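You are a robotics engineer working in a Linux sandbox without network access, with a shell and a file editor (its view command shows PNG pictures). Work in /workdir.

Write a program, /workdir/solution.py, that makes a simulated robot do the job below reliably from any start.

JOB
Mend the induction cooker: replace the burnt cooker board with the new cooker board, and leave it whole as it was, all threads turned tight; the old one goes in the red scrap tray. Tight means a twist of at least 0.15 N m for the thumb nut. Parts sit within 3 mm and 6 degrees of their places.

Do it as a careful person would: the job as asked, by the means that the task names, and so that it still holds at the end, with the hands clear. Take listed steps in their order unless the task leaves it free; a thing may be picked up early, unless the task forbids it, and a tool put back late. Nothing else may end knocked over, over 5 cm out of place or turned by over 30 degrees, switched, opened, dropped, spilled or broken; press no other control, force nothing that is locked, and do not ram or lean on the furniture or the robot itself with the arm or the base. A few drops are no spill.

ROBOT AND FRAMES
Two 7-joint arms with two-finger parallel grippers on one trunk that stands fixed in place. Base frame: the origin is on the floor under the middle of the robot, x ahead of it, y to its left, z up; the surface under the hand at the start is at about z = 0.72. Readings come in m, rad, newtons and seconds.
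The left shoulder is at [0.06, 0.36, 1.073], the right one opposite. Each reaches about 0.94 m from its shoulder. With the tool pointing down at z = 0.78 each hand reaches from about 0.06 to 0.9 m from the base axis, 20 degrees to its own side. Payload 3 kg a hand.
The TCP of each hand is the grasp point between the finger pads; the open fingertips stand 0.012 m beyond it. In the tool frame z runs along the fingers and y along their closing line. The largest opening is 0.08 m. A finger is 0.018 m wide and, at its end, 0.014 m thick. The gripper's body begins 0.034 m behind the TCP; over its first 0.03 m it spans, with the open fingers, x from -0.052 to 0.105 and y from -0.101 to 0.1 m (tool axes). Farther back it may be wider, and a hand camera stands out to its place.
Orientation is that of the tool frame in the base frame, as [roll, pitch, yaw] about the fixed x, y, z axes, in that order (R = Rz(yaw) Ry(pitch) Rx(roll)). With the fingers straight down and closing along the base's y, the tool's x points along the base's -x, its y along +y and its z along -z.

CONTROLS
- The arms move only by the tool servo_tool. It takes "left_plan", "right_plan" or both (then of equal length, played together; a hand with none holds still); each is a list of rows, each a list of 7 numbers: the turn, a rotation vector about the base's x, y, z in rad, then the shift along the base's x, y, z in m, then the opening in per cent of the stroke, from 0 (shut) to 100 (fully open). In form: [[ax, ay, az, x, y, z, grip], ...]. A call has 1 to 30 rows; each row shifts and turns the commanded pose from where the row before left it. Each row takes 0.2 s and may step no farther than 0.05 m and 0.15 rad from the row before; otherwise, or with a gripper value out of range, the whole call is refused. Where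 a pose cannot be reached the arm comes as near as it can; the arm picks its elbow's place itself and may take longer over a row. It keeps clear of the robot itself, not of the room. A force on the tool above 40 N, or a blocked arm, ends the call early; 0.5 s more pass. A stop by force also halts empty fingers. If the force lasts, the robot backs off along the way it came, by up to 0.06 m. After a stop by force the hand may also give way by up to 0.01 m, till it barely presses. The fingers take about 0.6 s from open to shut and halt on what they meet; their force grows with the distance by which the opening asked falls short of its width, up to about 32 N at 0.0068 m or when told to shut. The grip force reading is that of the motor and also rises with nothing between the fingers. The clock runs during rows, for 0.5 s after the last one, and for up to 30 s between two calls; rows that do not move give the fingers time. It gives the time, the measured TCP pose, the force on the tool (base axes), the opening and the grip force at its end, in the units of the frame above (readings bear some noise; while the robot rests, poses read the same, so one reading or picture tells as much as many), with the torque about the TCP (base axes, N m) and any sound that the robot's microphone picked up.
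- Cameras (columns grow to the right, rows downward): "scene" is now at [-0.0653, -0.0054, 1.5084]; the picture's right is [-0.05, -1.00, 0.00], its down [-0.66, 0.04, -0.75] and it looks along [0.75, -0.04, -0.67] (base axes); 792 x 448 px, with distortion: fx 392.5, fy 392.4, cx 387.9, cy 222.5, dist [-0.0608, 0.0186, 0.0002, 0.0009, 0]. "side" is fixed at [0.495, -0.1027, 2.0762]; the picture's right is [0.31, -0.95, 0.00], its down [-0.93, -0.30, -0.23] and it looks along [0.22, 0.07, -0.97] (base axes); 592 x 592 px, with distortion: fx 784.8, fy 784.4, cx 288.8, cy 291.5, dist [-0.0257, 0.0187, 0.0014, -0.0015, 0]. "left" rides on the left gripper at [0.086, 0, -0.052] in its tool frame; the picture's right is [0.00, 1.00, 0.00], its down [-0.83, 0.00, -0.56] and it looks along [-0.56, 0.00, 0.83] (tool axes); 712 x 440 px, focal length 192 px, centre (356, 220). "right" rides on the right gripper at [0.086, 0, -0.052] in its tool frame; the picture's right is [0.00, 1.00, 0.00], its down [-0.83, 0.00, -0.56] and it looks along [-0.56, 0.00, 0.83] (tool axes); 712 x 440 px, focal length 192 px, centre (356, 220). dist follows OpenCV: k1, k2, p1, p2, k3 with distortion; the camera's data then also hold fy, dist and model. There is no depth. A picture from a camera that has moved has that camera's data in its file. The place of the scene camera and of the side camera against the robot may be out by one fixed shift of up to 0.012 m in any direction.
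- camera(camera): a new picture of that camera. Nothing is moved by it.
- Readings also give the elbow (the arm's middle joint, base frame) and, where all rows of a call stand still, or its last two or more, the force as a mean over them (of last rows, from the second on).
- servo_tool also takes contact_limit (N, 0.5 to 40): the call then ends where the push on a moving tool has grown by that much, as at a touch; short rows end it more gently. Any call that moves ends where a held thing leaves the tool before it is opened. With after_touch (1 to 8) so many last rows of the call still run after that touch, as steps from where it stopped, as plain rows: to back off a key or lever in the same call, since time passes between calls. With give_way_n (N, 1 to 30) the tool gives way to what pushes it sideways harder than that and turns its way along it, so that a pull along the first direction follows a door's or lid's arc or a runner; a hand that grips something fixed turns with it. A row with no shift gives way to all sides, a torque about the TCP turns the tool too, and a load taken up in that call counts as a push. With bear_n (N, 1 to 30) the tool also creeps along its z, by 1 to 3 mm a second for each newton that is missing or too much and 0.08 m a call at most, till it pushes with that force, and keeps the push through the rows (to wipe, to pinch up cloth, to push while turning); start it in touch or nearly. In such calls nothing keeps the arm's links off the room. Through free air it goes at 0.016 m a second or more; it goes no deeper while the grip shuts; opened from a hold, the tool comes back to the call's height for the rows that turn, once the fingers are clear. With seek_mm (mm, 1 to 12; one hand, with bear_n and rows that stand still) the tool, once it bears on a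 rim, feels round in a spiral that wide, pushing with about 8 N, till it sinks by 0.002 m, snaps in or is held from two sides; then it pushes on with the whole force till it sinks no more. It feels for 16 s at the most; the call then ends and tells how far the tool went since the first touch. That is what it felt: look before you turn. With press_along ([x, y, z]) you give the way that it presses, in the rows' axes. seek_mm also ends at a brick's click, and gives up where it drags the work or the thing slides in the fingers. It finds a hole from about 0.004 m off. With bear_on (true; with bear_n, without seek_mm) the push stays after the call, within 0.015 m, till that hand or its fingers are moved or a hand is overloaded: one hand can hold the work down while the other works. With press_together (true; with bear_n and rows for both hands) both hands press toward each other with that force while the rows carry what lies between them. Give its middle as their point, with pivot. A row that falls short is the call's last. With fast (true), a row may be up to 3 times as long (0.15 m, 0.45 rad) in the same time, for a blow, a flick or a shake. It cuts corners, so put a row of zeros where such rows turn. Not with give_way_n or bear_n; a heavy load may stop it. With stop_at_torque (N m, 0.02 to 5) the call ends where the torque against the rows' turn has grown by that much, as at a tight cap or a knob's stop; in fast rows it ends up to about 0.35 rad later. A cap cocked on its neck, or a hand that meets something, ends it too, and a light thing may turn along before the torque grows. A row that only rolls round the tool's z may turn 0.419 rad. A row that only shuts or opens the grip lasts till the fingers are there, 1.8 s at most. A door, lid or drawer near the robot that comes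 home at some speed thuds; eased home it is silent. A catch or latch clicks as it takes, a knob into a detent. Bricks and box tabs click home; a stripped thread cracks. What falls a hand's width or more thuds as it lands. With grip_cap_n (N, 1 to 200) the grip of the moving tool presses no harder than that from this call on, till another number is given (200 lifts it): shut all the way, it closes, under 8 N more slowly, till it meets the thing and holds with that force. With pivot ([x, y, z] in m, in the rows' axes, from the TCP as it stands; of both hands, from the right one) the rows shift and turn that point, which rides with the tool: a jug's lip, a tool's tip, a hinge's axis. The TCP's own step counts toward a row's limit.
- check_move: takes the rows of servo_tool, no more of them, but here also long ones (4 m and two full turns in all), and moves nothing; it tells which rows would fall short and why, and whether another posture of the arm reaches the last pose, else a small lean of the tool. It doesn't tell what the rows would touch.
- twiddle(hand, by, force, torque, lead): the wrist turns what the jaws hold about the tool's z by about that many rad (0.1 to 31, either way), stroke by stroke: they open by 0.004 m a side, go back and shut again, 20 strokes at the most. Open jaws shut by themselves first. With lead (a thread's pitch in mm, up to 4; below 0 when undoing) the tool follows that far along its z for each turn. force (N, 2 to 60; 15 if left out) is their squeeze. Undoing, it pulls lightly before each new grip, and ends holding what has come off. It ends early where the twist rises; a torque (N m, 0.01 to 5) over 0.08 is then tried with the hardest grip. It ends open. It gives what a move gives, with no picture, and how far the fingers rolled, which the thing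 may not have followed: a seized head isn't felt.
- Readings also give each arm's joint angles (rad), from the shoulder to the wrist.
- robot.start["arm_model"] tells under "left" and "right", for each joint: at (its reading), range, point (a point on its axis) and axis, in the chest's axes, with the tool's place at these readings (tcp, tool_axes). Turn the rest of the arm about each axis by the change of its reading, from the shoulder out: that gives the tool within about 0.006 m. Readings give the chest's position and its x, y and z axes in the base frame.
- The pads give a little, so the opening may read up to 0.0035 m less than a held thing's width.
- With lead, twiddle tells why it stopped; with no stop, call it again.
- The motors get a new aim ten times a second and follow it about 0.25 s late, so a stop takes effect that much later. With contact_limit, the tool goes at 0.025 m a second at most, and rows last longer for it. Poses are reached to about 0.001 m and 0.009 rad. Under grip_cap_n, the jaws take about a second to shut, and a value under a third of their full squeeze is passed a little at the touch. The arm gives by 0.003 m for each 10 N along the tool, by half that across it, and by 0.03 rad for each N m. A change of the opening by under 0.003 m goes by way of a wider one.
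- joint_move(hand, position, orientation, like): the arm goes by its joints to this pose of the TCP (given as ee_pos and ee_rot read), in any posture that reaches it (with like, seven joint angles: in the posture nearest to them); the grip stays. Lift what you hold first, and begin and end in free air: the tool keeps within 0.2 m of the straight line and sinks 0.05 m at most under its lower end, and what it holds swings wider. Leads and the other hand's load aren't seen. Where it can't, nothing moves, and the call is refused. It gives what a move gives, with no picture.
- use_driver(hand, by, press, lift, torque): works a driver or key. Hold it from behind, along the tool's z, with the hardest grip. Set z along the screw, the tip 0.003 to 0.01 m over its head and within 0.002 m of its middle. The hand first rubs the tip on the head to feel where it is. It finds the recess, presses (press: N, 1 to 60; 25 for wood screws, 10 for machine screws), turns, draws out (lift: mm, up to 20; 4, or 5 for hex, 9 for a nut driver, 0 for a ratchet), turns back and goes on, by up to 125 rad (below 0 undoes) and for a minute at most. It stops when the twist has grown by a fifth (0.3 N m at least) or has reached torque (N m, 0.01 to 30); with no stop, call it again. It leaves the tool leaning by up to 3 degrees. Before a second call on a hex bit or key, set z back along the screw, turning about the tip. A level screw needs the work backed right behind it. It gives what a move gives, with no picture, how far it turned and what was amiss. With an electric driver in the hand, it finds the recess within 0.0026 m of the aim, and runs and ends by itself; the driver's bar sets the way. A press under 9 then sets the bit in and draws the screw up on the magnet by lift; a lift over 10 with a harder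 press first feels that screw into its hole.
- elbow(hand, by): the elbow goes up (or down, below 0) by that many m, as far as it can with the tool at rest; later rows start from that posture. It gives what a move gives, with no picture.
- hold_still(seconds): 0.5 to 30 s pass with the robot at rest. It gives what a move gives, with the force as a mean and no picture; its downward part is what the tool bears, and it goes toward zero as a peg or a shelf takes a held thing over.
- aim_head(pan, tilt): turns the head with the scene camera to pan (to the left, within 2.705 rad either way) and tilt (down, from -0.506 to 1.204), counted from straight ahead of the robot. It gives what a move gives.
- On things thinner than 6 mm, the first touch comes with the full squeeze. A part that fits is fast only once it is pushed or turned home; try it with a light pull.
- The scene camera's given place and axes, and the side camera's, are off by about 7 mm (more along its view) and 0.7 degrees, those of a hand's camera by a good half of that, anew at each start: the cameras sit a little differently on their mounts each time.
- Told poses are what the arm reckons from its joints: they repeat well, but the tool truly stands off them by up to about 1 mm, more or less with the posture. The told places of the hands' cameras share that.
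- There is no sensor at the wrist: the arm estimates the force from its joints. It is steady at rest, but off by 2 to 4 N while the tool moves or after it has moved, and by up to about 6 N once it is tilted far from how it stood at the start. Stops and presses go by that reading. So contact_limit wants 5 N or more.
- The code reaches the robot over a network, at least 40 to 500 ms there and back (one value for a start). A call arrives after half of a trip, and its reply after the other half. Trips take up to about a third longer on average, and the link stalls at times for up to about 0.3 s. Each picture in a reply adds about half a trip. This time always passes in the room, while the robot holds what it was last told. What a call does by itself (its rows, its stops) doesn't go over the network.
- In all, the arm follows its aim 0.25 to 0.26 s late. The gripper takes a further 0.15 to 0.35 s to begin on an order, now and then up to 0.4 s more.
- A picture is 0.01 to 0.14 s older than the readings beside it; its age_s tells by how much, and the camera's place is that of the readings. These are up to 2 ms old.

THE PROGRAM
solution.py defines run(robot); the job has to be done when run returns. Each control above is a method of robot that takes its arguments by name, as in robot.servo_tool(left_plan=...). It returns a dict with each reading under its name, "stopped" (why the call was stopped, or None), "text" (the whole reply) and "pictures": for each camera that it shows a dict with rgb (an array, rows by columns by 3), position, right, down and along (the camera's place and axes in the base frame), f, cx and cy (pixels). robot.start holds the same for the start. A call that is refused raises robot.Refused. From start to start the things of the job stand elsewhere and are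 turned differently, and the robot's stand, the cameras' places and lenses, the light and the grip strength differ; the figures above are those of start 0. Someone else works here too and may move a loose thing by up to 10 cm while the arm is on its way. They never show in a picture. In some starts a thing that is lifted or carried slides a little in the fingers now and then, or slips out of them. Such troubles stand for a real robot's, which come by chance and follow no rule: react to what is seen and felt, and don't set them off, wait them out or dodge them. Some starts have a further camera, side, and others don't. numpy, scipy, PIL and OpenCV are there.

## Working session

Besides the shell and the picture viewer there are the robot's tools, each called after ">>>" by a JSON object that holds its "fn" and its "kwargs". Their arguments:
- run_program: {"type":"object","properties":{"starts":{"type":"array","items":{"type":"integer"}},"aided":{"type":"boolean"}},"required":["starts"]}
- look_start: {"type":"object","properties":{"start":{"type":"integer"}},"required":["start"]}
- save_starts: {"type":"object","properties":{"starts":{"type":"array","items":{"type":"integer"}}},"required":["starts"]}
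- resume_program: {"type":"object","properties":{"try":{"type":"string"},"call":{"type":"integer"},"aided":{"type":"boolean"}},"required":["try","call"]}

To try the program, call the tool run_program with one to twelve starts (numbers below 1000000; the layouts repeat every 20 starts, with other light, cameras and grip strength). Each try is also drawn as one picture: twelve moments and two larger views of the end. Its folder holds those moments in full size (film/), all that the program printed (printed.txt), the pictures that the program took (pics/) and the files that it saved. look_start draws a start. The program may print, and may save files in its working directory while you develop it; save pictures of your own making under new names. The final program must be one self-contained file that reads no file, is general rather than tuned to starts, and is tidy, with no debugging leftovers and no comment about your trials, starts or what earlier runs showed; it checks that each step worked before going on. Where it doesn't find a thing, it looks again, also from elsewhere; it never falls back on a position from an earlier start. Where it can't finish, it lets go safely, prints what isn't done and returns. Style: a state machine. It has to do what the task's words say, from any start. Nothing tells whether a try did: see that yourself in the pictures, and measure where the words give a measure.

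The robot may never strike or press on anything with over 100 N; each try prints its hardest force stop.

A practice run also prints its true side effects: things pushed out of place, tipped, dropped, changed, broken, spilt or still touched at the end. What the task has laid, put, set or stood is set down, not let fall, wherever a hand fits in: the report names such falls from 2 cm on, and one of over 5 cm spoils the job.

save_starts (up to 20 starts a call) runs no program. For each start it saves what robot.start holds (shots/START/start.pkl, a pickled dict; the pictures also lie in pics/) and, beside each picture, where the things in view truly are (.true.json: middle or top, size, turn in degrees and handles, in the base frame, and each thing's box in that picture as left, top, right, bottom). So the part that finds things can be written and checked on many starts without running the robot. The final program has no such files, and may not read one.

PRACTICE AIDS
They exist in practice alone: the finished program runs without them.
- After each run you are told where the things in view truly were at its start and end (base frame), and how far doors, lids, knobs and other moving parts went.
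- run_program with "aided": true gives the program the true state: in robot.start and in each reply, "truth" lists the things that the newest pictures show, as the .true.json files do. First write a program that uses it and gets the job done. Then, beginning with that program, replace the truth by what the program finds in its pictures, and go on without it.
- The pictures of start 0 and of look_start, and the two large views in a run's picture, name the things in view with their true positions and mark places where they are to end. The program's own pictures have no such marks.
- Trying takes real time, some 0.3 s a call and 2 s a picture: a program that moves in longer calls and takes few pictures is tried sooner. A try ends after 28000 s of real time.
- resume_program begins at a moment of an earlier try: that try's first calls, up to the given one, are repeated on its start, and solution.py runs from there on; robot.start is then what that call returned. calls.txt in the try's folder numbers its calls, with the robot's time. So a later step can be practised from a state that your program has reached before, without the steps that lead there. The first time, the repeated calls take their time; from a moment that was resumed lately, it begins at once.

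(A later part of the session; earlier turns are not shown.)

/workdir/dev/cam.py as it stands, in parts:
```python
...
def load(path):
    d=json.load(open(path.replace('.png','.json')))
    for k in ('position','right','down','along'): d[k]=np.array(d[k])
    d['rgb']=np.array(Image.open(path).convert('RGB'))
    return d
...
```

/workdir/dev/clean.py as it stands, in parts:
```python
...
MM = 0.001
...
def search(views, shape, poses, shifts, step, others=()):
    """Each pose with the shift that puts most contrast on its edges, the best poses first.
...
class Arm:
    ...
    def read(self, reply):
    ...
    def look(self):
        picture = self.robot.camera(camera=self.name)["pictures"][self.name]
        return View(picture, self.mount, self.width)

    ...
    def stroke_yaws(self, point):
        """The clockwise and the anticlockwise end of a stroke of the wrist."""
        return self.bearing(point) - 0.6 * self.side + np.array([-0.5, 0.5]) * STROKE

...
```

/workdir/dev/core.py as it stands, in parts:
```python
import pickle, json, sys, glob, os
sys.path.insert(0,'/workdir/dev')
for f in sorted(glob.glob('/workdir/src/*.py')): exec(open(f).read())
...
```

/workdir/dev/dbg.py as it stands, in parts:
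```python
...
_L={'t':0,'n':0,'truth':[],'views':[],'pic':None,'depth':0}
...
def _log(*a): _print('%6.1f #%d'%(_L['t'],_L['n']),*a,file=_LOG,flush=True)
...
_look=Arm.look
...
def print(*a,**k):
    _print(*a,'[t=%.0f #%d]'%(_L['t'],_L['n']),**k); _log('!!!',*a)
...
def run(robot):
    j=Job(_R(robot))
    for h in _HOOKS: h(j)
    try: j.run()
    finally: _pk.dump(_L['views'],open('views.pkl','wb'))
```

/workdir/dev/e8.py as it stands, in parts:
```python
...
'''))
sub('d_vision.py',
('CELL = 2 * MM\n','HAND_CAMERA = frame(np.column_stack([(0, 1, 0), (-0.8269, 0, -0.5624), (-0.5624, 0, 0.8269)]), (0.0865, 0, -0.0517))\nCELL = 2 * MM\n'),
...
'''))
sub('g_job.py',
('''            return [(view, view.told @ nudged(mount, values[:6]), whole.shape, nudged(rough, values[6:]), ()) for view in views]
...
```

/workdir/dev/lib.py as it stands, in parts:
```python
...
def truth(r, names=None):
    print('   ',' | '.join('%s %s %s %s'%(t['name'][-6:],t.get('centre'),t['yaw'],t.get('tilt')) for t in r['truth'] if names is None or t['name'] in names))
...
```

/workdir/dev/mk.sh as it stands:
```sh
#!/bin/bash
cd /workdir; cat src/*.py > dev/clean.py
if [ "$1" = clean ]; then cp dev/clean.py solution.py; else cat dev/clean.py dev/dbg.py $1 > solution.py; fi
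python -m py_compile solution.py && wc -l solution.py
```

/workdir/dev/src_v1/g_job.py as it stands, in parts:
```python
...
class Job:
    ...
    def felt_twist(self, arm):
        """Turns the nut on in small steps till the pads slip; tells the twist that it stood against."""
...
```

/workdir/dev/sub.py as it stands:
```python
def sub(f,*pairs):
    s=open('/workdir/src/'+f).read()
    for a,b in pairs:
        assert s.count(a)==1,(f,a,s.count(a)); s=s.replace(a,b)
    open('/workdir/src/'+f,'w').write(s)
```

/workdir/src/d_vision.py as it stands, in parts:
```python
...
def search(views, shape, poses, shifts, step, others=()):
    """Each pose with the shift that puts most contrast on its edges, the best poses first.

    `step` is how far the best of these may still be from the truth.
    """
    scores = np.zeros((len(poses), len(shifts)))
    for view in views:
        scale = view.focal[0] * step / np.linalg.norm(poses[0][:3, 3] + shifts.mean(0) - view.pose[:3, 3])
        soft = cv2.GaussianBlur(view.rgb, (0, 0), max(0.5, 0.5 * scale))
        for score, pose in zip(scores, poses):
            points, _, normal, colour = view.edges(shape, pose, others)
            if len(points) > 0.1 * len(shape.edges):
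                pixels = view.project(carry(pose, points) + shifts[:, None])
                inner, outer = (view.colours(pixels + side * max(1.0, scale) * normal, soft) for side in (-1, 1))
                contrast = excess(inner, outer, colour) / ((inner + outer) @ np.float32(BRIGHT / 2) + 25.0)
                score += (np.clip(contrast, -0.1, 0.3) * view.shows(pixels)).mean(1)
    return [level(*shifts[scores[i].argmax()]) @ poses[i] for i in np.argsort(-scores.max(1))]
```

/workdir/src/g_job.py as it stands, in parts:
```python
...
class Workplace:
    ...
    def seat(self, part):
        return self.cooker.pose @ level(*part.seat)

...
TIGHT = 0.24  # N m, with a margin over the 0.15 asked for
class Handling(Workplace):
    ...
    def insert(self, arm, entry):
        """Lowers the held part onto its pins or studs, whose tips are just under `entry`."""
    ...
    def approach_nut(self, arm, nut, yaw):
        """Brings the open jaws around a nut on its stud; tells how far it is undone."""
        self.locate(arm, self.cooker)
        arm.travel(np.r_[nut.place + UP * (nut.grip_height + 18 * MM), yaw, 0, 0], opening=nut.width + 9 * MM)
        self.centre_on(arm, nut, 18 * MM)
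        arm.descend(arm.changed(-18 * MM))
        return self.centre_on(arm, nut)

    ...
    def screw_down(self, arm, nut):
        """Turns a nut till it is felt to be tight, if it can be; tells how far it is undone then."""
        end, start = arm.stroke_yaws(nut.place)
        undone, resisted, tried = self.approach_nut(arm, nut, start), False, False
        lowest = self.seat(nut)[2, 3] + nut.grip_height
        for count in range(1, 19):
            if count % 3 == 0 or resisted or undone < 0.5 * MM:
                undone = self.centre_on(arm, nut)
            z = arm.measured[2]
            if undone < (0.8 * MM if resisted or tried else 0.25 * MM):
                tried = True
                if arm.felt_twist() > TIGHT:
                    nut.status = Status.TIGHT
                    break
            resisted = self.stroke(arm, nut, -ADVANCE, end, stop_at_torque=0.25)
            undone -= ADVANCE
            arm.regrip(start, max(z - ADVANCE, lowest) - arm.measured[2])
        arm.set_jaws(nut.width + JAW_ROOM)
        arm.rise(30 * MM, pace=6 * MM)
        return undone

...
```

```bash
cd /workdir && python - <<'E'
import pickle,numpy as np
o=pickle.load(open('runs/031_start91/curve.pkl','rb'))
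base=np.mean([x[2] for x in o if x[0]!='pre' and not x[0][1]])
for w in ('tighten','loosen'):
    a=np.array([(x[3],x[2]-base) for x in o if x[0]!='pre' and x[0][1] and x[0][2]==w])
    print(w,[(lo,round(a[(a[:,0]>=lo)&(a[:,0]<lo+8),1].mean(),2)) for lo in range(2,66,8)])
E
cat > dev/e9.py <<'E'
import sys; sys.path.insert(0,'/workdir/dev')
from sub import sub
sub('g_job.py',
('''        """Turns a nut till it is felt to be tight, if it can be; tells how far it is undone then."""
        end, start = arm.stroke_yaws(nut.place)
        undone, resisted, tried = self.approach_nut(arm, nut, start), False, False
        lowest = self.seat(nut)[2, 3] + nut.grip_height
        for count in range(1, 19):
''','''        """Turns a nut tight, if it can be, and tells how far it is undone then.

        The wrist's reading is rough, so the twist has to be felt twice, with a stroke between.
        """
        end, start = arm.stroke_yaws(nut.place)
        undone, resisted, twists = self.approach_nut(arm, nut, start), False, []
        lowest = self.seat(nut)[2, 3] + nut.grip_height
        for count in range(1, 22):
'''),
('''            if undone < (0.8 * MM if resisted or tried else 0.25 * MM):
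                tried = True
                if arm.felt_twist() > TIGHT:
''','''            if undone < (0.8 * MM if resisted or twists else 0.25 * MM):
                twists.append(arm.felt_twist())
                if sum(twist > TIGHT for twist in twists) > 1:
'''))
sub('d_vision.py',("`step` is how far the best of these may still be from the truth.","`step` is how far off the best of these may still be."))
E
python dev/e9.py && sed -n 27,80p dev/dbg.py | cut -c1-200; grep -n "def screw_down" -A28 src/g_job.py
```

```text
tighten [(2, np.float64(0.2)), (10, np.float64(0.17)), (18, np.float64(0.07)), (26, np.float64(0.07)), (34, np.float64(0.04)), (42, np.float64(-0.01)), (50, np.float64(-0.03)), (58, np.float64(0.01))]
loosen [(2, np.float64(-0.09)), (10, np.float64(-0.21)), (18, np.float64(-0.16)), (26, np.float64(-0.06)), (34, np.float64(-0.05)), (42, np.float64(-0.04)), (50, np.float64(-0.01)), (58, np.float64(-0.08))]
_look=Arm.look
def _lk(self):
    v=_look(self); v.n=_L['pic']; return v
Arm.look=_lk
_bf=Part.best_fit
def _b(self,views,*a,**k):
    _L['vs']=views; return _bf(self,views,*a,**k)
Part.best_fit=_b
_acc=Part.accept
def _a(self,fit,least=LIKELY):
    g=self.pose; ok=_acc(self,fit,least); vs=_L.get('vs',[])
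    _log('  see',self.name,ok,_ps(fit[0]),'%.2f/%.2f'%(fit[1],least),[v.n for v in vs],_truth(self))
    if vs: _L['views'].append(dict(n=vs[-1].n,ns=[v.n for v in vs],part=self.name,mount=inverse(vs[-1].told)@vs[-1].pose,w=vs[-1].opening,guess=g,pose=fit[0],ok=ok,share=fit[1],others=[(p.name,p.pose)
    _L['vs']=[]
    return ok
Part.accept=_a
def _fmt(r):
    if isinstance(r,np.ndarray) and r.shape==(4,4): return _ps(r)
    if isinstance(r,tuple): return ' '.join(_fmt(x) for x in r)
    if isinstance(r,(float,np.floating)): return '%.4f'%r
    return getattr(r,'name',None) or str(r)
def _wrap(cls,name):
    f=getattr(cls,name)
    def g(self,*a,**k):
        if name!='next_step': _log('>',name,*[x.name for x in a if hasattr(x,'name')])
        r=f(self,*a,**k)
        if name=='next_step': _log('=====',_fmt(r),'|',' '.join(p.status.name[:3] for p in self.parts),'drawn %.0f'%(self.drawn*1e3)); _pk.dump(_L['views'],open('views.pkl','wb'))
        elif r is not None and not isinstance(r,View): _log('<',name,_fmt(r))
        if name=='calibrate': M=a[0].mount; _log('  mount',(M[:3,3]*1e3).round(1),(rotation_vector(M[:3,:3])*1e3).round(1))
        return r
    setattr(cls,name,g)
for _n in 'next_step locate calibrate free_spot grip_for pick line_up rest_height set_down insert centre_on let_go slide_cooker lay_down lifts_off'.split(): _wrap(Job,_n)
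for _n in 'comes_free felt_twist'.split(): _wrap(Arm,_n)
_print=print
def print(*a,**k):
    _print(*a,'[t=%.0f #%d]'%(_L['t'],_L['n']),**k); _log('!!!',*a)
_HOOKS=[]
def run(robot):
    j=Job(_R(robot))
    for h in _HOOKS: h(j)
    try: j.run()
    finally: _pk.dump(_L['views'],open('views.pkl','wb'))
441:    def screw_down(self, arm, nut):
442-        """Turns a nut tight, if it can be, and tells how far it is undone then.
443-
444-        The wrist's reading is rough, so the twist has to be felt twice, with a stroke between.
445-        """
446-        end, start = arm.stroke_yaws(nut.place)
447-        undone, resisted, twists = self.approach_nut(arm, nut, start), False, []
448-        lowest = self.seat(nut)[2, 3] + nut.grip_height
449-        for count in range(1, 22):
450-            if count % 3 == 0 or resisted or undone < 0.5 * MM:
451-                undone = self.centre_on(arm, nut)
452-            z = arm.measured[2]
453-            if undone < (0.8 * MM if resisted or twists else 0.25 * MM):
454-                twists.append(arm.felt_twist())
455-                if sum(twist > TIGHT for twist in twists) > 1:
456-                    nut.status = Status.TIGHT
457-                    break
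458-            resisted = self.stroke(arm, nut, -ADVANCE, end, stop_at_torque=0.25)
459-            undone -= ADVANCE
460-            arm.regrip(start, max(z - ADVANCE, lowest) - arm.measured[2])
461-        arm.set_jaws(nut.width + JAW_ROOM)
462-        arm.rise(30 * MM, pace=6 * MM)
463-        return undone
464-
465-    def let_go(self, arm):
466-        """Leaves a hand empty and clear: what it still holds is laid down."""
467-        tried = []
468-        while arm.load:
469-            arm.play(arm.rows())
```

```bash
cd /workdir && python - <<'E'
s=open('dev/dbg.py').read()
s=s.replace("v=_look(self); v.n=_L['pic']; return v","v=_look(self); v.n=_L['pic']; v.opening=self.width; return v")
s=s.replace("""    try: j.run()
""","""    try:
        j.run(); j.arms[0].look()
        _log('END',[(round(t['centre'][0]*1e3),round(t['centre'][1]*1e3),(t['yaw']+270)%360-180) for t in _L['truth'] if t['name']=='thumb nut'])
""")
open('dev/dbg.py','w').write(s)
E
dev/mk.sh
```

```text
1789 solution.py
```

>>> {"fn": "run_program", "kwargs": {"starts": [200,201,202,203,204,205,206,207,208,209,210,211], "aided": true}}

```text
start 200: the program ran to its end; ended at 1098 s after 676 calls; force stops 0; side effects: none; picture: runs/032_start200/film.png
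truly, at the start (base frame, m): new cooker board middle [0.811, -0.274, 0.744], turned -146.0 degrees; heating coil middle [0.757, 0.01, 0.769], turned -90.0 degrees; thumb nut middle [0.808, -0.069, 0.772], turned -90.0 degrees; thumb nut middle [0.808, 0.089, 0.772], turned -90.0 degrees; thumb nut middle [0.663, 0.01, 0.772], turned -90.0 degrees; burnt cooker board middle [0.815, 0.01, 0.744], turned -90.0 degrees; scrap top [0.836, 0.288, 0.724], turned -92.0 degrees; opened induction cooker middle [0.745, 0.01, 0.745], turned -90.0 degrees; spare board pad middle [0.838, -0.24, 0.725], turned -125.0 degrees; red scrap tray middle [0.836, 0.288, 0.731], turned -92.0 degrees
truly, at the end (base frame, m): new cooker board middle [0.808, 0.006, 0.744], turned -91.0 degrees; heating coil middle [0.751, 0.007, 0.769], turned -91.0 degrees; thumb nut middle [0.801, -0.072, 0.772], turned -1.0 degrees; thumb nut middle [0.802, 0.085, 0.772], turned 0.0 degrees; thumb nut middle [0.656, 0.008, 0.772], turned -1.0 degrees; burnt cooker board middle [0.835, 0.287, 0.738], turned -93.0 degrees; scrap top [0.836, 0.288, 0.724], turned -92.0 degrees; red scrap tray middle [0.836, 0.288, 0.731], turned -92.0 degrees; spare board pad middle [0.838, -0.24, 0.725], turned -125.0 degrees
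The cooker is mended. [t=1098 #675]

start 201: the program ran to its end; ended at 1272 s after 651 calls; force stops 0; side effects: none; picture: runs/032_start201/film.png
truly, at the start (base frame, m): new cooker board middle [0.671, -0.246, 0.741], turned -165.0 degrees; heating coil middle [0.757, 0.01, 0.769], turned -90.0 degrees; thumb nut middle [0.808, -0.069, 0.772], turned -90.0 degrees; thumb nut middle [0.808, 0.089, 0.772], turned -90.0 degrees; thumb nut middle [0.663, 0.01, 0.772], turned -90.0 degrees; burnt cooker board middle [0.815, 0.01, 0.744], turned -90.0 degrees; scrap top [0.814, 0.326, 0.724], turned -59.0 degrees; spare board pad middle [0.771, -0.232, 0.725], turned -88.0 degrees; opened induction cooker middle [0.745, 0.01, 0.745], turned -90.0 degrees; red scrap tray middle [0.814, 0.326, 0.731], turned -59.0 degrees
truly, at the end (base frame, m): new cooker board middle [0.811, 0.008, 0.744], turned -90.0 degrees; heating coil middle [0.755, 0.008, 0.769], turned -90.0 degrees; thumb nut middle [0.805, -0.071, 0.772], turned -3.0 degrees; thumb nut middle [0.805, 0.087, 0.772], turned -1.0 degrees; thumb nut middle [0.66, 0.008, 0.772], turned 2.0 degrees; burnt cooker board middle [0.813, 0.326, 0.738], turned -59.0 degrees; scrap top [0.814, 0.326, 0.724], turned -59.0 degrees; spare board pad middle [0.771, -0.232, 0.725], turned -88.0 degrees; red scrap tray middle [0.814, 0.326, 0.731], turned -59.0 degrees
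The cooker is mended. [t=1271 #650]

start 202: the program ran to its end; ended at 1245 s after 760 calls; force stops 0; side effects: none; picture: runs/032_start202/film.png
truly, at the start (base frame, m): new cooker board middle [0.727, -0.207, 0.744], turned 62.0 degrees; heating coil middle [0.757, 0.01, 0.769], turned -90.0 degrees; thumb nut middle [0.808, -0.069, 0.772], turned -90.0 degrees; thumb nut middle [0.808, 0.089, 0.772], turned -90.0 degrees; thumb nut middle [0.663, 0.01, 0.772], turned -90.0 degrees; burnt cooker board middle [0.815, 0.01, 0.744], turned -90.0 degrees; scrap top [0.832, 0.306, 0.724], turned -113.0 degrees; spare board pad middle [0.783, -0.253, 0.725], turned -92.0 degrees; red scrap tray middle [0.832, 0.306, 0.731], turned -113.0 degrees; opened induction cooker middle [0.745, 0.01, 0.745], turned -90.0 degrees
truly, at the end (base frame, m): new cooker board middle [0.808, 0.009, 0.744], turned -90.0 degrees; heating coil middle [0.751, 0.009, 0.769], turned -90.0 degrees; thumb nut middle [0.801, -0.071, 0.772], turned -13.0 degrees; thumb nut middle [0.802, 0.087, 0.772], turned -11.0 degrees; thumb nut middle [0.656, 0.009, 0.772], turned 1.0 degrees; burnt cooker board middle [0.832, 0.306, 0.738], turned 67.0 degrees; scrap top [0.832, 0.306, 0.724], turned -113.0 degrees; spare board pad middle [0.783, -0.253, 0.725], turned -92.0 degrees; red scrap tray middle [0.832, 0.306, 0.731], turned -113.0 degrees
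While trying to put the new board in its seat: the new board is not where it was [t=546 #292]
The cooker is mended. [t=1245 #759]

start 203: the program ran to its end; ended at 1261 s after 742 calls; force stops 0; side effects: none; picture: runs/032_start203/film.png
truly, at the start (base frame, m): new cooker board middle [0.741, -0.214, 0.744], turned 75.0 degrees; heating coil middle [0.757, 0.01, 0.769], turned -90.0 degrees; thumb nut middle [0.808, -0.069, 0.772], turned -90.0 degrees; thumb nut middle [0.808, 0.089, 0.772], turned -90.0 degrees; thumb nut middle [0.663, 0.01, 0.772], turned -90.0 degrees; burnt cooker board middle [0.815, 0.01, 0.744], turned -90.0 degrees; scrap top [0.779, 0.312, 0.724], turned -84.0 degrees; opened induction cooker middle [0.745, 0.01, 0.745], turned -90.0 degrees; red scrap tray middle [0.779, 0.312, 0.731], turned -84.0 degrees; spare board pad middle [0.798, -0.228, 0.725], turned -72.0 degrees
truly, at the end (base frame, m): new cooker board middle [0.808, 0.006, 0.744], turned -91.0 degrees; heating coil middle [0.752, 0.006, 0.769], turned -91.0 degrees; thumb nut middle [0.801, -0.073, 0.772], turned -5.0 degrees; thumb nut middle [0.803, 0.085, 0.772], turned -1.0 degrees; thumb nut middle [0.657, 0.008, 0.772], turned -3.0 degrees; burnt cooker board middle [0.779, 0.31, 0.738], turned -84.0 degrees; scrap top [0.779, 0.312, 0.724], turned -84.0 degrees; red scrap tray middle [0.779, 0.312, 0.731], turned -84.0 degrees; spare board pad middle [0.798, -0.228, 0.725], turned -72.0 degrees
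The cooker is mended. [t=1260 #741]

start 204: the program ran to its end; ended at 1224 s after 721 calls; force stops 0; side effects: none; picture: runs/032_start204/film.png
truly, at the start (base frame, m): new cooker board middle [0.816, -0.296, 0.744], turned 33.0 degrees; heating coil middle [0.757, 0.01, 0.769], turned -90.0 degrees; thumb nut middle [0.808, -0.069, 0.772], turned -90.0 degrees; thumb nut middle [0.808, 0.089, 0.772], turned -90.0 degrees; thumb nut middle [0.663, 0.01, 0.772], turned -90.0 degrees; burnt cooker board middle [0.815, 0.01, 0.744], turned -90.0 degrees; scrap top [0.803, 0.277, 0.724], turned -101.0 degrees; red scrap tray middle [0.803, 0.277, 0.731], turned -101.0 degrees; spare board pad middle [0.789, -0.257, 0.725], turned -108.0 degrees; opened induction cooker middle [0.745, 0.01, 0.745], turned -90.0 degrees
truly, at the end (base frame, m): new cooker board middle [0.81, 0.008, 0.744], turned -90.0 degrees; heating coil middle [0.753, 0.007, 0.769], turned -90.0 degrees; thumb nut middle [0.804, -0.071, 0.772], turned 1.0 degrees; thumb nut middle [0.803, 0.086, 0.772], turned 4.0 degrees; thumb nut middle [0.658, 0.007, 0.772], turned 3.0 degrees; burnt cooker board middle [0.803, 0.276, 0.738], turned -101.0 degrees; scrap top [0.803, 0.277, 0.724], turned -101.0 degrees; spare board pad middle [0.789, -0.257, 0.725], turned -108.0 degrees; red scrap tray middle [0.803, 0.277, 0.731], turned -101.0 degrees
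While trying to put the burnt board in the tray: something is in the way of the burnt board [t=470 #247]
The cooker is mended. [t=1224 #720]

start 205: the program ran to its end; ended at 1284 s after 742 calls; force stops 0; side effects: none; picture: runs/032_start205/film.png
truly, at the start (base frame, m): new cooker board middle [0.827, -0.288, 0.744], turned 67.0 degrees; heating coil middle [0.757, 0.01, 0.769], turned -90.0 degrees; thumb nut middle [0.808, -0.069, 0.772], turned -90.0 degrees; thumb nut middle [0.808, 0.089, 0.772], turned -90.0 degrees; thumb nut middle [0.663, 0.01, 0.772], turned -90.0 degrees; burnt cooker board middle [0.815, 0.01, 0.744], turned -90.0 degrees; scrap top [0.822, 0.246, 0.724], turned -89.0 degrees; red scrap tray middle [0.822, 0.246, 0.731], turned -89.0 degrees; opened induction cooker middle [0.745, 0.01, 0.745], turned -90.0 degrees; spare board pad middle [0.862, -0.239, 0.725], turned -102.0 degrees
truly, at the end (base frame, m): new cooker board middle [0.813, 0.013, 0.744], turned -89.0 degrees; heating coil middle [0.755, 0.012, 0.769], turned -89.0 degrees; thumb nut middle [0.807, -0.067, 0.772], turned 1.0 degrees; thumb nut middle [0.806, 0.091, 0.772], turned -15.0 degrees; thumb nut middle [0.661, 0.011, 0.772], turned 1.0 degrees; burnt cooker board middle [0.821, 0.243, 0.738], turned -89.0 degrees; scrap top [0.822, 0.246, 0.724], turned -89.0 degrees; red scrap tray middle [0.822, 0.246, 0.731], turned -89.0 degrees; spare board pad middle [0.862, -0.239, 0.725], turned -102.0 degrees
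While trying to put the burnt board in the tray: stopped in row 13 (left hand): the held thing left the tool [t=472 #241]
While trying to put the new board in its seat: the new board is not where it was [t=586 #303]
The cooker is mended. [t=1284 #741]

start 206: the program ran to its end; ended at 1142 s after 680 calls; force stops 0; side effects: none; picture: runs/032_start206/film.png
truly, at the start (base frame, m): new cooker board middle [0.704, -0.253, 0.741], turned -94.0 degrees; heating coil middle [0.757, 0.01, 0.769], turned -90.0 degrees; thumb nut middle [0.808, -0.069, 0.772], turned -90.0 degrees; thumb nut middle [0.808, 0.089, 0.772], turned -90.0 degrees; thumb nut middle [0.663, 0.01, 0.772], turned -90.0 degrees; burnt cooker board middle [0.815, 0.01, 0.744], turned -90.0 degrees; scrap top [0.811, 0.334, 0.724], turned -81.0 degrees; opened induction cooker middle [0.745, 0.01, 0.745], turned -90.0 degrees; spare board pad middle [0.798, -0.245, 0.725], turned -82.0 degrees
truly, at the end (base frame, m): new cooker board middle [0.812, 0.011, 0.744], turned -90.0 degrees; heating coil middle [0.755, 0.011, 0.769], turned -90.0 degrees; thumb nut middle [0.805, -0.068, 0.772], turned -9.0 degrees; thumb nut middle [0.806, 0.09, 0.772], turned -10.0 degrees; thumb nut middle [0.66, 0.012, 0.772], turned -2.0 degrees; burnt cooker board middle [0.811, 0.333, 0.738], turned -81.0 degrees; scrap top [0.811, 0.334, 0.724], turned -81.0 degrees; red scrap tray middle [0.811, 0.334, 0.731], turned -81.0 degrees; spare board pad middle [0.798, -0.245, 0.725], turned -82.0 degrees
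While trying to set the front thumb nut on its thread: stopped in row 9 (right hand): the held thing left the tool [t=754 #435]
The cooker is mended. [t=1142 #679]

start 207: the program ran to its end; ended at 1448 s after 748 calls; force stops 0; side effects: none; picture: runs/032_start207/film.png
truly, at the start (base frame, m): new cooker board middle [0.798, -0.409, 0.743], turned 52.0 degrees; heating coil middle [0.757, -0.09, 0.769], turned -90.0 degrees; thumb nut middle [0.808, -0.169, 0.772], turned -90.0 degrees; thumb nut middle [0.808, -0.011, 0.772], turned -90.0 degrees; thumb nut middle [0.663, -0.09, 0.772], turned -90.0 degrees; burnt cooker board middle [0.815, -0.09, 0.744], turned -90.0 degrees; scrap top [0.764, 0.21, 0.724], turned -55.0 degrees; red scrap tray middle [0.764, 0.21, 0.731], turned -55.0 degrees; opened induction cooker middle [0.745, -0.09, 0.745], turned -90.0 degrees; spare board pad middle [0.844, -0.335, 0.725], turned -110.0 degrees
truly, at the end (base frame, m): new cooker board middle [0.806, -0.097, 0.744], turned -91.0 degrees; heating coil middle [0.749, -0.096, 0.769], turned -91.0 degrees; thumb nut middle [0.798, -0.176, 0.772], turned 1.0 degrees; thumb nut middle [0.801, -0.018, 0.772], turned -4.0 degrees; thumb nut middle [0.654, -0.095, 0.772], turned -84.0 degrees; burnt cooker board middle [0.765, 0.208, 0.738], turned -55.0 degrees; scrap top [0.764, 0.21, 0.724], turned -55.0 degrees; red scrap tray middle [0.764, 0.21, 0.731], turned -55.0 degrees; spare board pad middle [0.844, -0.335, 0.725], turned -110.0 degrees; opened induction cooker middle [0.736, -0.096, 0.745], turned -91.0 degrees
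While trying to unscrew the right thumb nut: stopped in row 18 (right hand): the held thing left the tool [t=208 #96]
While trying to set the front thumb nut on its thread: stopped in row 9 (right hand): the held thing left the tool [t=911 #457]
The cooker is mended. [t=1447 #747]

start 208: the program ran to its end; ended at 1250 s after 720 calls; force stops 0; side effects: none; picture: runs/032_start208/film.png
truly, at the start (base frame, m): new cooker board middle [0.662, -0.243, 0.741], turned -141.0 degrees; heating coil middle [0.757, 0.01, 0.769], turned -90.0 degrees; thumb nut middle [0.808, -0.069, 0.772], turned -90.0 degrees; thumb nut middle [0.808, 0.089, 0.772], turned -90.0 degrees; thumb nut middle [0.663, 0.01, 0.772], turned -90.0 degrees; burnt cooker board middle [0.815, 0.01, 0.744], turned -90.0 degrees; scrap top [0.779, 0.332, 0.724], turned -105.0 degrees; spare board pad middle [0.763, -0.232, 0.725], turned -105.0 degrees; red scrap tray middle [0.779, 0.332, 0.731], turned -105.0 degrees; opened induction cooker middle [0.745, 0.01, 0.745], turned -90.0 degrees
truly, at the end (base frame, m): new cooker board middle [0.81, 0.01, 0.744], turned -90.0 degrees; heating coil middle [0.754, 0.01, 0.769], turned -90.0 degrees; thumb nut middle [0.804, -0.069, 0.772], turned -5.0 degrees; thumb nut middle [0.804, 0.089, 0.772], turned -2.0 degrees; thumb nut middle [0.659, 0.01, 0.772], turned 0.0 degrees; burnt cooker board middle [0.778, 0.333, 0.738], turned 75.0 degrees; scrap top [0.779, 0.332, 0.724], turned -105.0 degrees; red scrap tray middle [0.779, 0.332, 0.731], turned -105.0 degrees; spare board pad middle [0.763, -0.232, 0.725], turned -105.0 degrees
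The cooker is mended. [t=1250 #719]

start 209: the program ran to its end; ended at 1194 s after 713 calls; force stops 0; side effects: none; picture: runs/032_start209/film.png
truly, at the start (base frame, m): new cooker board middle [0.798, -0.339, 0.744], turned -71.0 degrees; heating coil middle [0.757, 0.01, 0.769], turned -90.0 degrees; thumb nut middle [0.808, -0.069, 0.772], turned -90.0 degrees; thumb nut middle [0.808, 0.089, 0.772], turned -90.0 degrees; thumb nut middle [0.663, 0.01, 0.772], turned -90.0 degrees; burnt cooker board middle [0.815, 0.01, 0.744], turned -90.0 degrees; scrap top [0.794, 0.282, 0.724], turned -113.0 degrees; opened induction cooker middle [0.745, 0.01, 0.745], turned -90.0 degrees; spare board pad middle [0.792, -0.256, 0.725], turned -113.0 degrees; red scrap tray middle [0.794, 0.282, 0.731], turned -113.0 degrees
truly, at the end (base frame, m): new cooker board middle [0.812, 0.007, 0.744], turned -90.0 degrees; heating coil middle [0.755, 0.008, 0.769], turned -90.0 degrees; thumb nut middle [0.805, -0.072, 0.772], turned -10.0 degrees; thumb nut middle [0.806, 0.086, 0.772], turned 3.0 degrees; thumb nut middle [0.66, 0.007, 0.772], turned 4.0 degrees; burnt cooker board middle [0.794, 0.284, 0.738], turned 66.0 degrees; scrap top [0.794, 0.282, 0.724], turned -113.0 degrees; red scrap tray middle [0.794, 0.282, 0.731], turned -113.0 degrees; spare board pad middle [0.792, -0.256, 0.725], turned -113.0 degrees
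The cooker is mended. [t=1193 #712]

start 210: the program ran to its end; ended at 1206 s after 682 calls; force stops 0; side effects: none; picture: runs/032_start210/film.png
truly, at the start (base frame, m): new cooker board middle [0.803, -0.297, 0.744], turned 90.0 degrees; heating coil middle [0.757, 0.01, 0.769], turned -90.0 degrees; thumb nut middle [0.808, -0.069, 0.772], turned -90.0 degrees; thumb nut middle [0.808, 0.089, 0.772], turned -90.0 degrees; thumb nut middle [0.663, 0.01, 0.772], turned -90.0 degrees; burnt cooker board middle [0.815, 0.01, 0.744], turned -90.0 degrees; scrap top [0.808, 0.285, 0.724], turned -57.0 degrees; opened induction cooker middle [0.745, 0.01, 0.745], turned -90.0 degrees; red scrap tray middle [0.808, 0.285, 0.731], turned -57.0 degrees; spare board pad middle [0.785, -0.233, 0.725], turned -70.0 degrees
truly, at the end (base frame, m): new cooker board middle [0.809, 0.005, 0.744], turned -91.0 degrees; heating coil middle [0.752, 0.006, 0.769], turned -91.0 degrees; thumb nut middle [0.801, -0.074, 0.772], turned -4.0 degrees; thumb nut middle [0.804, 0.084, 0.772], turned -1.0 degrees; thumb nut middle [0.657, 0.008, 0.772], turned 0.0 degrees; burnt cooker board middle [0.808, 0.284, 0.738], turned -57.0 degrees; scrap top [0.808, 0.285, 0.724], turned -57.0 degrees; spare board pad middle [0.785, -0.233, 0.725], turned -70.0 degrees; red scrap tray middle [0.808, 0.285, 0.731], turned -57.0 degrees
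The cooker is mended. [t=1206 #681]

start 211: the program ran to its end; ended at 1177 s after 718 calls; force stops 0; side effects: none; picture: runs/032_start211/film.png
truly, at the start (base frame, m): new cooker board middle [0.822, -0.251, 0.744], turned 142.0 degrees; heating coil middle [0.757, 0.01, 0.769], turned -90.0 degrees; thumb nut middle [0.808, -0.069, 0.772], turned -90.0 degrees; thumb nut middle [0.808, 0.089, 0.772], turned -90.0 degrees; thumb nut middle [0.663, 0.01, 0.772], turned -90.0 degrees; burnt cooker board middle [0.815, 0.01, 0.744], turned -90.0 degrees; scrap top [0.782, 0.306, 0.724], turned -113.0 degrees; spare board pad middle [0.853, -0.243, 0.725], turned -83.0 degrees; opened induction cooker middle [0.745, 0.01, 0.745], turned -90.0 degrees
truly, at the end (base frame, m): new cooker board middle [0.809, 0.008, 0.744], turned -90.0 degrees; heating coil middle [0.752, 0.008, 0.769], turned -90.0 degrees; thumb nut middle [0.803, -0.071, 0.772], turned -9.0 degrees; thumb nut middle [0.803, 0.087, 0.772], turned -6.0 degrees; thumb nut middle [0.658, 0.008, 0.772], turned 0.0 degrees; burnt cooker board middle [0.782, 0.306, 0.738], turned 67.0 degrees; scrap top [0.782, 0.306, 0.724], turned -113.0 degrees; red scrap tray middle [0.782, 0.306, 0.731], turned -113.0 degrees; spare board pad middle [0.853, -0.243, 0.725], turned -83.0 degrees
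While trying to put the new board in its seat: stopped in row 9 (right hand): the held thing left the tool [t=495 #264]
The cooker is mended. [t=1177 #717]
```

```bash
cd /workdir && cat > dev/turns2.py <<'E'
import re,sys,glob,numpy as np
tot=[]
for f in sorted(glob.glob(f'/workdir/runs/{sys.argv[1]}_start*/dbg.txt')):
    L=open(f).read().splitlines(); E=eval([l for l in L if ' END ' in l][-1].split('END')[1])
    if len(E)<3: print(f,E); continue
    front=min(E); rest=sorted((e for e in E if e is not front),key=lambda e:e[1]); E=rest+[front]
    N=np.array([complex(*e[:2]) for e in E]); N0=np.array([808-69j,808+89j,663+10j]); a=np.degrees(np.angle(np.vdot(N0-N0.mean(),N-N.mean())))
    out=[]
    for name,e in zip(('right','left','front'),E):
        i=[k for k,l in enumerate(L) if '===== TIGHTEN '+name in l][-1]; j=[k for k,l in enumerate(L) if k>i and '=====' in l][0]
        pat=r'see %s thumb nut True .* y(\S+) t.*true\(\S+ \S+ (\S+) y(\S+) '%name
        after=[m for l in L[i:] if (m:=re.search(pat,l))][0]; before=[m for l in L[:i] if (m:=re.search(pat,l))][-1]
        t=((e[2]-a)-(float(before[3])-float(after[1]))+180)%360-180; tot.append(t)
        out.append('%s %4.0f %-22s'%(name,t,','.join('%.2f'%float(l.split()[-1]) for l in L[i:j] if '< felt_twist' in l)))
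    print(f.split('/')[-2][-3:],' | '.join(out))
print(np.mean(tot),np.std(tot),min(tot),max(tot))
E
python dev/turns2.py 032; grep -ih "crack\|sound\|heard\|thud\|click" runs/032_start*/dbg.txt | sed 's/.*w [0-9.]* //' | cut -c1-70 | sort | uniq -c | sort -rn | head; sed -n '/===== SCRAP/,/===== SEAT/p' runs/032_start204/dbg.txt | cut -c1-165 | head -64
```

```text
200 right  -43 0.35,0.41              | left  -39 0.29,0.39              | front  -42 0.60,0.45             
201 right  -43 0.36,0.39              | left  -38 0.36,0.41              | front  -40 0.33,0.42             
202 right  -49 0.09,0.42,0.26         | left  -39 0.08,0.42,0.29         | front  -32 0.38,0.26             
203 right  -47 0.04,0.18,0.45,0.29    | left  -42 0.49,0.51              | front  -43 0.55,0.34             
204 right  -42 0.05,0.39,0.40         | left  -38 0.41,0.50              | front  -39 0.42,0.32             
205 right  -40 0.13,0.48,0.37         | left  -38 0.36,0.34              | front  -39 0.59,0.42             
206 right  -38 0.45,0.26              | left  -34 0.31,0.37              | front  -39 0.29,0.37             
207 right  -38 0.07,0.27,0.34         | left  -38 0.40,0.30              | front  -39 0.44,0.33             
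208 right  -42 0.05,0.23,0.29,0.30    | left  -37 0.32,0.29              | front  -38 0.36,0.42             
209 right  -38 0.27,0.19,0.48         | left  -34 0.31,0.35              | front  -37 0.26,0.32             
210 right  -40 -0.01,0.33,0.35        | left  -37 0.44,0.36              | front  -33 0.25,0.43             
211 right  -37 -0.01,0.40,0.43        | left  -36 0.14,0.49,0.38         | front  -38 0.24,0.42             
-39.0457398686076 3.5203571943636764 -49.22086820735598 -32.12086820735601
 441.5 #228 ===== SCRAP burnt board | LOO LOO LOO MOU LOO LOO LOO LOO drawn 69
 441.5 #228 > locate left tray
 443.6 #229    . l 6 [801.6, 277.2, 839.4] F [-0.6, 0.3, -1.3] Tz 0.08 w 0.0795
 443.6 #230   see tray True (802.1 277.3 719.6 y-10.9 t0.1) 1.00/0.50 [230] true(803 277 720 y-11 t0)
 443.6 #230 > locate left burnt board
 445.8 #231    . l 7 [743.4, 11.5, 840.0] F [0.4, 0.4, -1.2] Tz 0.05 w 0.0795
 445.8 #232   see burnt board True (743.7 9.2 729.9 y0.1 t0.5) 0.81/0.50 [232] true(745 11 730 y0 t0)
 445.8 #232   see cooker True (673.1 9.7 720.1 y-0.0 t0.1) 0.99/0.50 [232] true(674 11 720 y0 t0)
 445.8 #232 > grip_for left burnt board
 445.8 #232 < grip_for (743.5 8.2 749.8 y49.6 t179.5) 0.0400 0.0540
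 445.8 #232 > pick left burnt board
 449.2 #233    . l 12 [742.7, 8.8, 776.0] F [0.5, 0.8, -2.1] Tz 0.17 w 0.0535
 449.2 #234   see burnt board True (744.3 10.8 730.8 y0.1 t0.0) 0.77/0.50 [234] true(745 11 730 y0 t0)
 450.1 #235    . l 1 [744.6, 10.4, 773.5] F [0.6, 1.8, -1.3] Tz 0.01 w 0.0535
 452.4 #236    . l 8 [745.3, 10.7, 751.7] F [-0.1, 0.7, -1.2] Tz 0.01 w 0.0535
 454.1 #237    . l 1 [745.0, 10.8, 751.3] F [-0.5, 0.4, -1.6] Tz 0.02 w 0.0398
 456.4 #238    . l 8 [744.5, 10.9, 766.4] F [0.0, 0.2, -3.4] Tz 0.0 w 0.0398
 456.4 #239   see burnt board True (744.5 11.9 746.8 y0.2 t0.3) 0.56/0.42 [239] true(744 11 745 y0 t0)
 460.5 #240    . l 15 [800.7, 275.8, 803.6] F [-1.5, -1.6, -2.1] Tz -0.01 w 0.0398
 460.5 #241   see burnt board True (801.0 276.5 782.2 y-10.4 t2.2) 0.60/0.42 [241] true(801 276 777 y-11 t1)
 460.5 #241   see tray True (802.5 277.3 719.7 y-11.0 t0.1) 0.91/0.50 [241] true(803 277 720 y-11 t0)
 460.5 #241 > set_down left
 462.1 #242    . l 3 [800.8, 275.4, 805.0] F [-0.1, -1.5, -1.1] Tz -0.01 w 0.0398
 462.1 #243   see burnt board True (801.1 276.5 784.9 y-10.4 t0.0) 0.58/0.42 [243] true(801 276 778 y-12 t2)
 463.3 #244    . l 1 [800.9, 275.6, 804.7] F [0.2, -1.2, -1.3] Tz -0.08 w 0.0398
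 467.5 #245    . l 18 [800.8, 275.8, 751.3] F [0.9, -0.7, 0.0] Tz 0.15 w 0.0398
 467.5 #245 > rest_height left
 469.6 #246    . l 18 [801.5, 275.1, 751.2] F [-0.3, -1.8, -0.1] Tz -0.09 w 0.0398 stopped in row 7 (left hand): the force on the tool changed by as much as was aske
 469.6 #246 < rest_height 0.0069
 469.6 #247   see burnt board True (800.8 276.8 729.3 y-12.4 t2.2) 0.58/0.42 [247] true(801 275 724 y-12 t2)
 469.6 #247 !!! While trying to put the burnt board in the tray: something is in the way of the burnt board
 469.6 #247 > let_go right
 469.6 #247 > let_go left
 470.7 #248    . l 1 [801.0, 275.1, 751.7] F [0.2, -1.9, 1.1] Tz -0.04 w 0.0398
 470.7 #248 > lay_down left
 470.7 #248 > free_spot left burnt board
 470.7 #248 < free_spot [0.62  0.574]
 470.7 #248 > set_down left
 475.5 #249    . l 20 [620.0, 573.9, 804.5] F [-0.3, -0.2, -2.8] Tz 0.17 w 0.0398
 475.5 #250   see burnt board True (619.2 573.7 781.3 y45.0 t0.0) 0.63/0.42 [250] true(620 574 780 y45 t0)
 476.6 #251    . l 1 [620.1, 573.5, 805.3] F [0.4, 0.0, -3.1] Tz 0.07 w 0.0398
 481.1 #252    . l 19 [620.0, 574.5, 748.2] F [-0.1, 0.2, -0.6] Tz 0.05 w 0.0398
 481.1 #252 > rest_height left
 483.7 #253    . l 15 [619.9, 574.5, 744.2] F [-0.8, 0.1, -0.3] Tz 0.01 w 0.0398 stopped in row 10 (left hand): the force on the tool changed by as much as was asked
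 483.7 #253 < rest_height 0.0012
 484.9 #254    . l 1 [619.3, 573.8, 744.3] F [-0.7, 0.8, -0.7] Tz -0.05 w 0.0538
 486.5 #255    . l 5 [619.7, 574.4, 774.4] F [-1.5, 0.2, -3.3] Tz -0.13 w 0.0538
 486.5 #255 > locate left burnt board
 489.8 #256    . l 13 [619.3, 574.3, 839.4] F [0.8, 1.0, 0.2] Tz -0.16 w 0.0798
 489.8 #257   see burnt board True (619.7 574.2 720.0 y44.9 t0.3) 0.85/0.50 [257] true(620 574 720 y45 t0)
 489.8 #257 > let_go right
 489.8 #257 > let_go left
 489.8 #257 > let_go right
 489.8 #257 > let_go left
 489.8 #257 ===== SCRAP burnt board | LOO LOO LOO LOO LOO LOO LOO LOO drawn 69
 489.8 #257 > locate left tray
 492.4 #258    . l 9 [803.0, 277.0, 839.8] F [0.7, 1.3, -1.6] Tz -0.04 w 0.0798
 492.4 #259   see tray True (801.9 276.8 719.0 y-10.9 t0.1) 1.00/0.50 [259] true(803 277 720 y-11 t0)
 492.4 #259 > locate left burnt board
 494.9 #260    . l 9 [619.2, 574.1, 839.4] F [-0.4, -1.3, -1.1] Tz -0.01 w 0.0798
 494.9 #261   see burnt board True (620.1 574.9 720.6 y45.1 t0.1) 0.86/0.50 [261] true(620 574 720 y45 t0)
 494.9 #261 > grip_for left burnt board
 494.9 #261 < grip_for (620.1 574.9 740.6 y134.2 t179.9) 0.0400 0.0540
 494.9 #261 > pick left burnt board
```

```bash
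cd /workdir && dev/mk.sh clean && cp solution.py dev/final_033.py && md5sum solution.py && diff dev/final_028.py solution.py; grep -c "_print\|_log\|truth\|open(" solution.py; awk 'length>120' solution.py | wc -l; ls runs | grep -c "start3[01][0-9]"
```

```text
1719 solution.py
8465f1749f72418435425eeb48ce126a  solution.py
488c488
<     `step` is how far the best of these may still be from the truth.
---
>     `step` is how far off the best of these may still be.
1492c1492,1495
<         """Turns a nut till it is felt to be tight, if it can be; tells how far it is undone then."""
---
>         """Turns a nut tight, if it can be, and tells how far it is undone then.
> 
>         The wrist's reading is rough, so the twist has to be felt twice, with a stroke between.
>         """
1494c1497
<         undone, resisted, tried = self.approach_nut(arm, nut, start), False, False
---
>         undone, resisted, twists = self.approach_nut(arm, nut, start), False, []
1496c1499
<         for count in range(1, 19):
---
>         for count in range(1, 22):
1500,1502c1503,1505
<             if undone < (0.8 * MM if resisted or tried else 0.25 * MM):
<                 tried = True
<                 if arm.felt_twist() > TIGHT:
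---
>             if undone < (0.8 * MM if resisted or twists else 0.25 * MM):
>                 twists.append(arm.felt_twist())
>                 if sum(twist > TIGHT for twist in twists) > 1:
0
0
0
```

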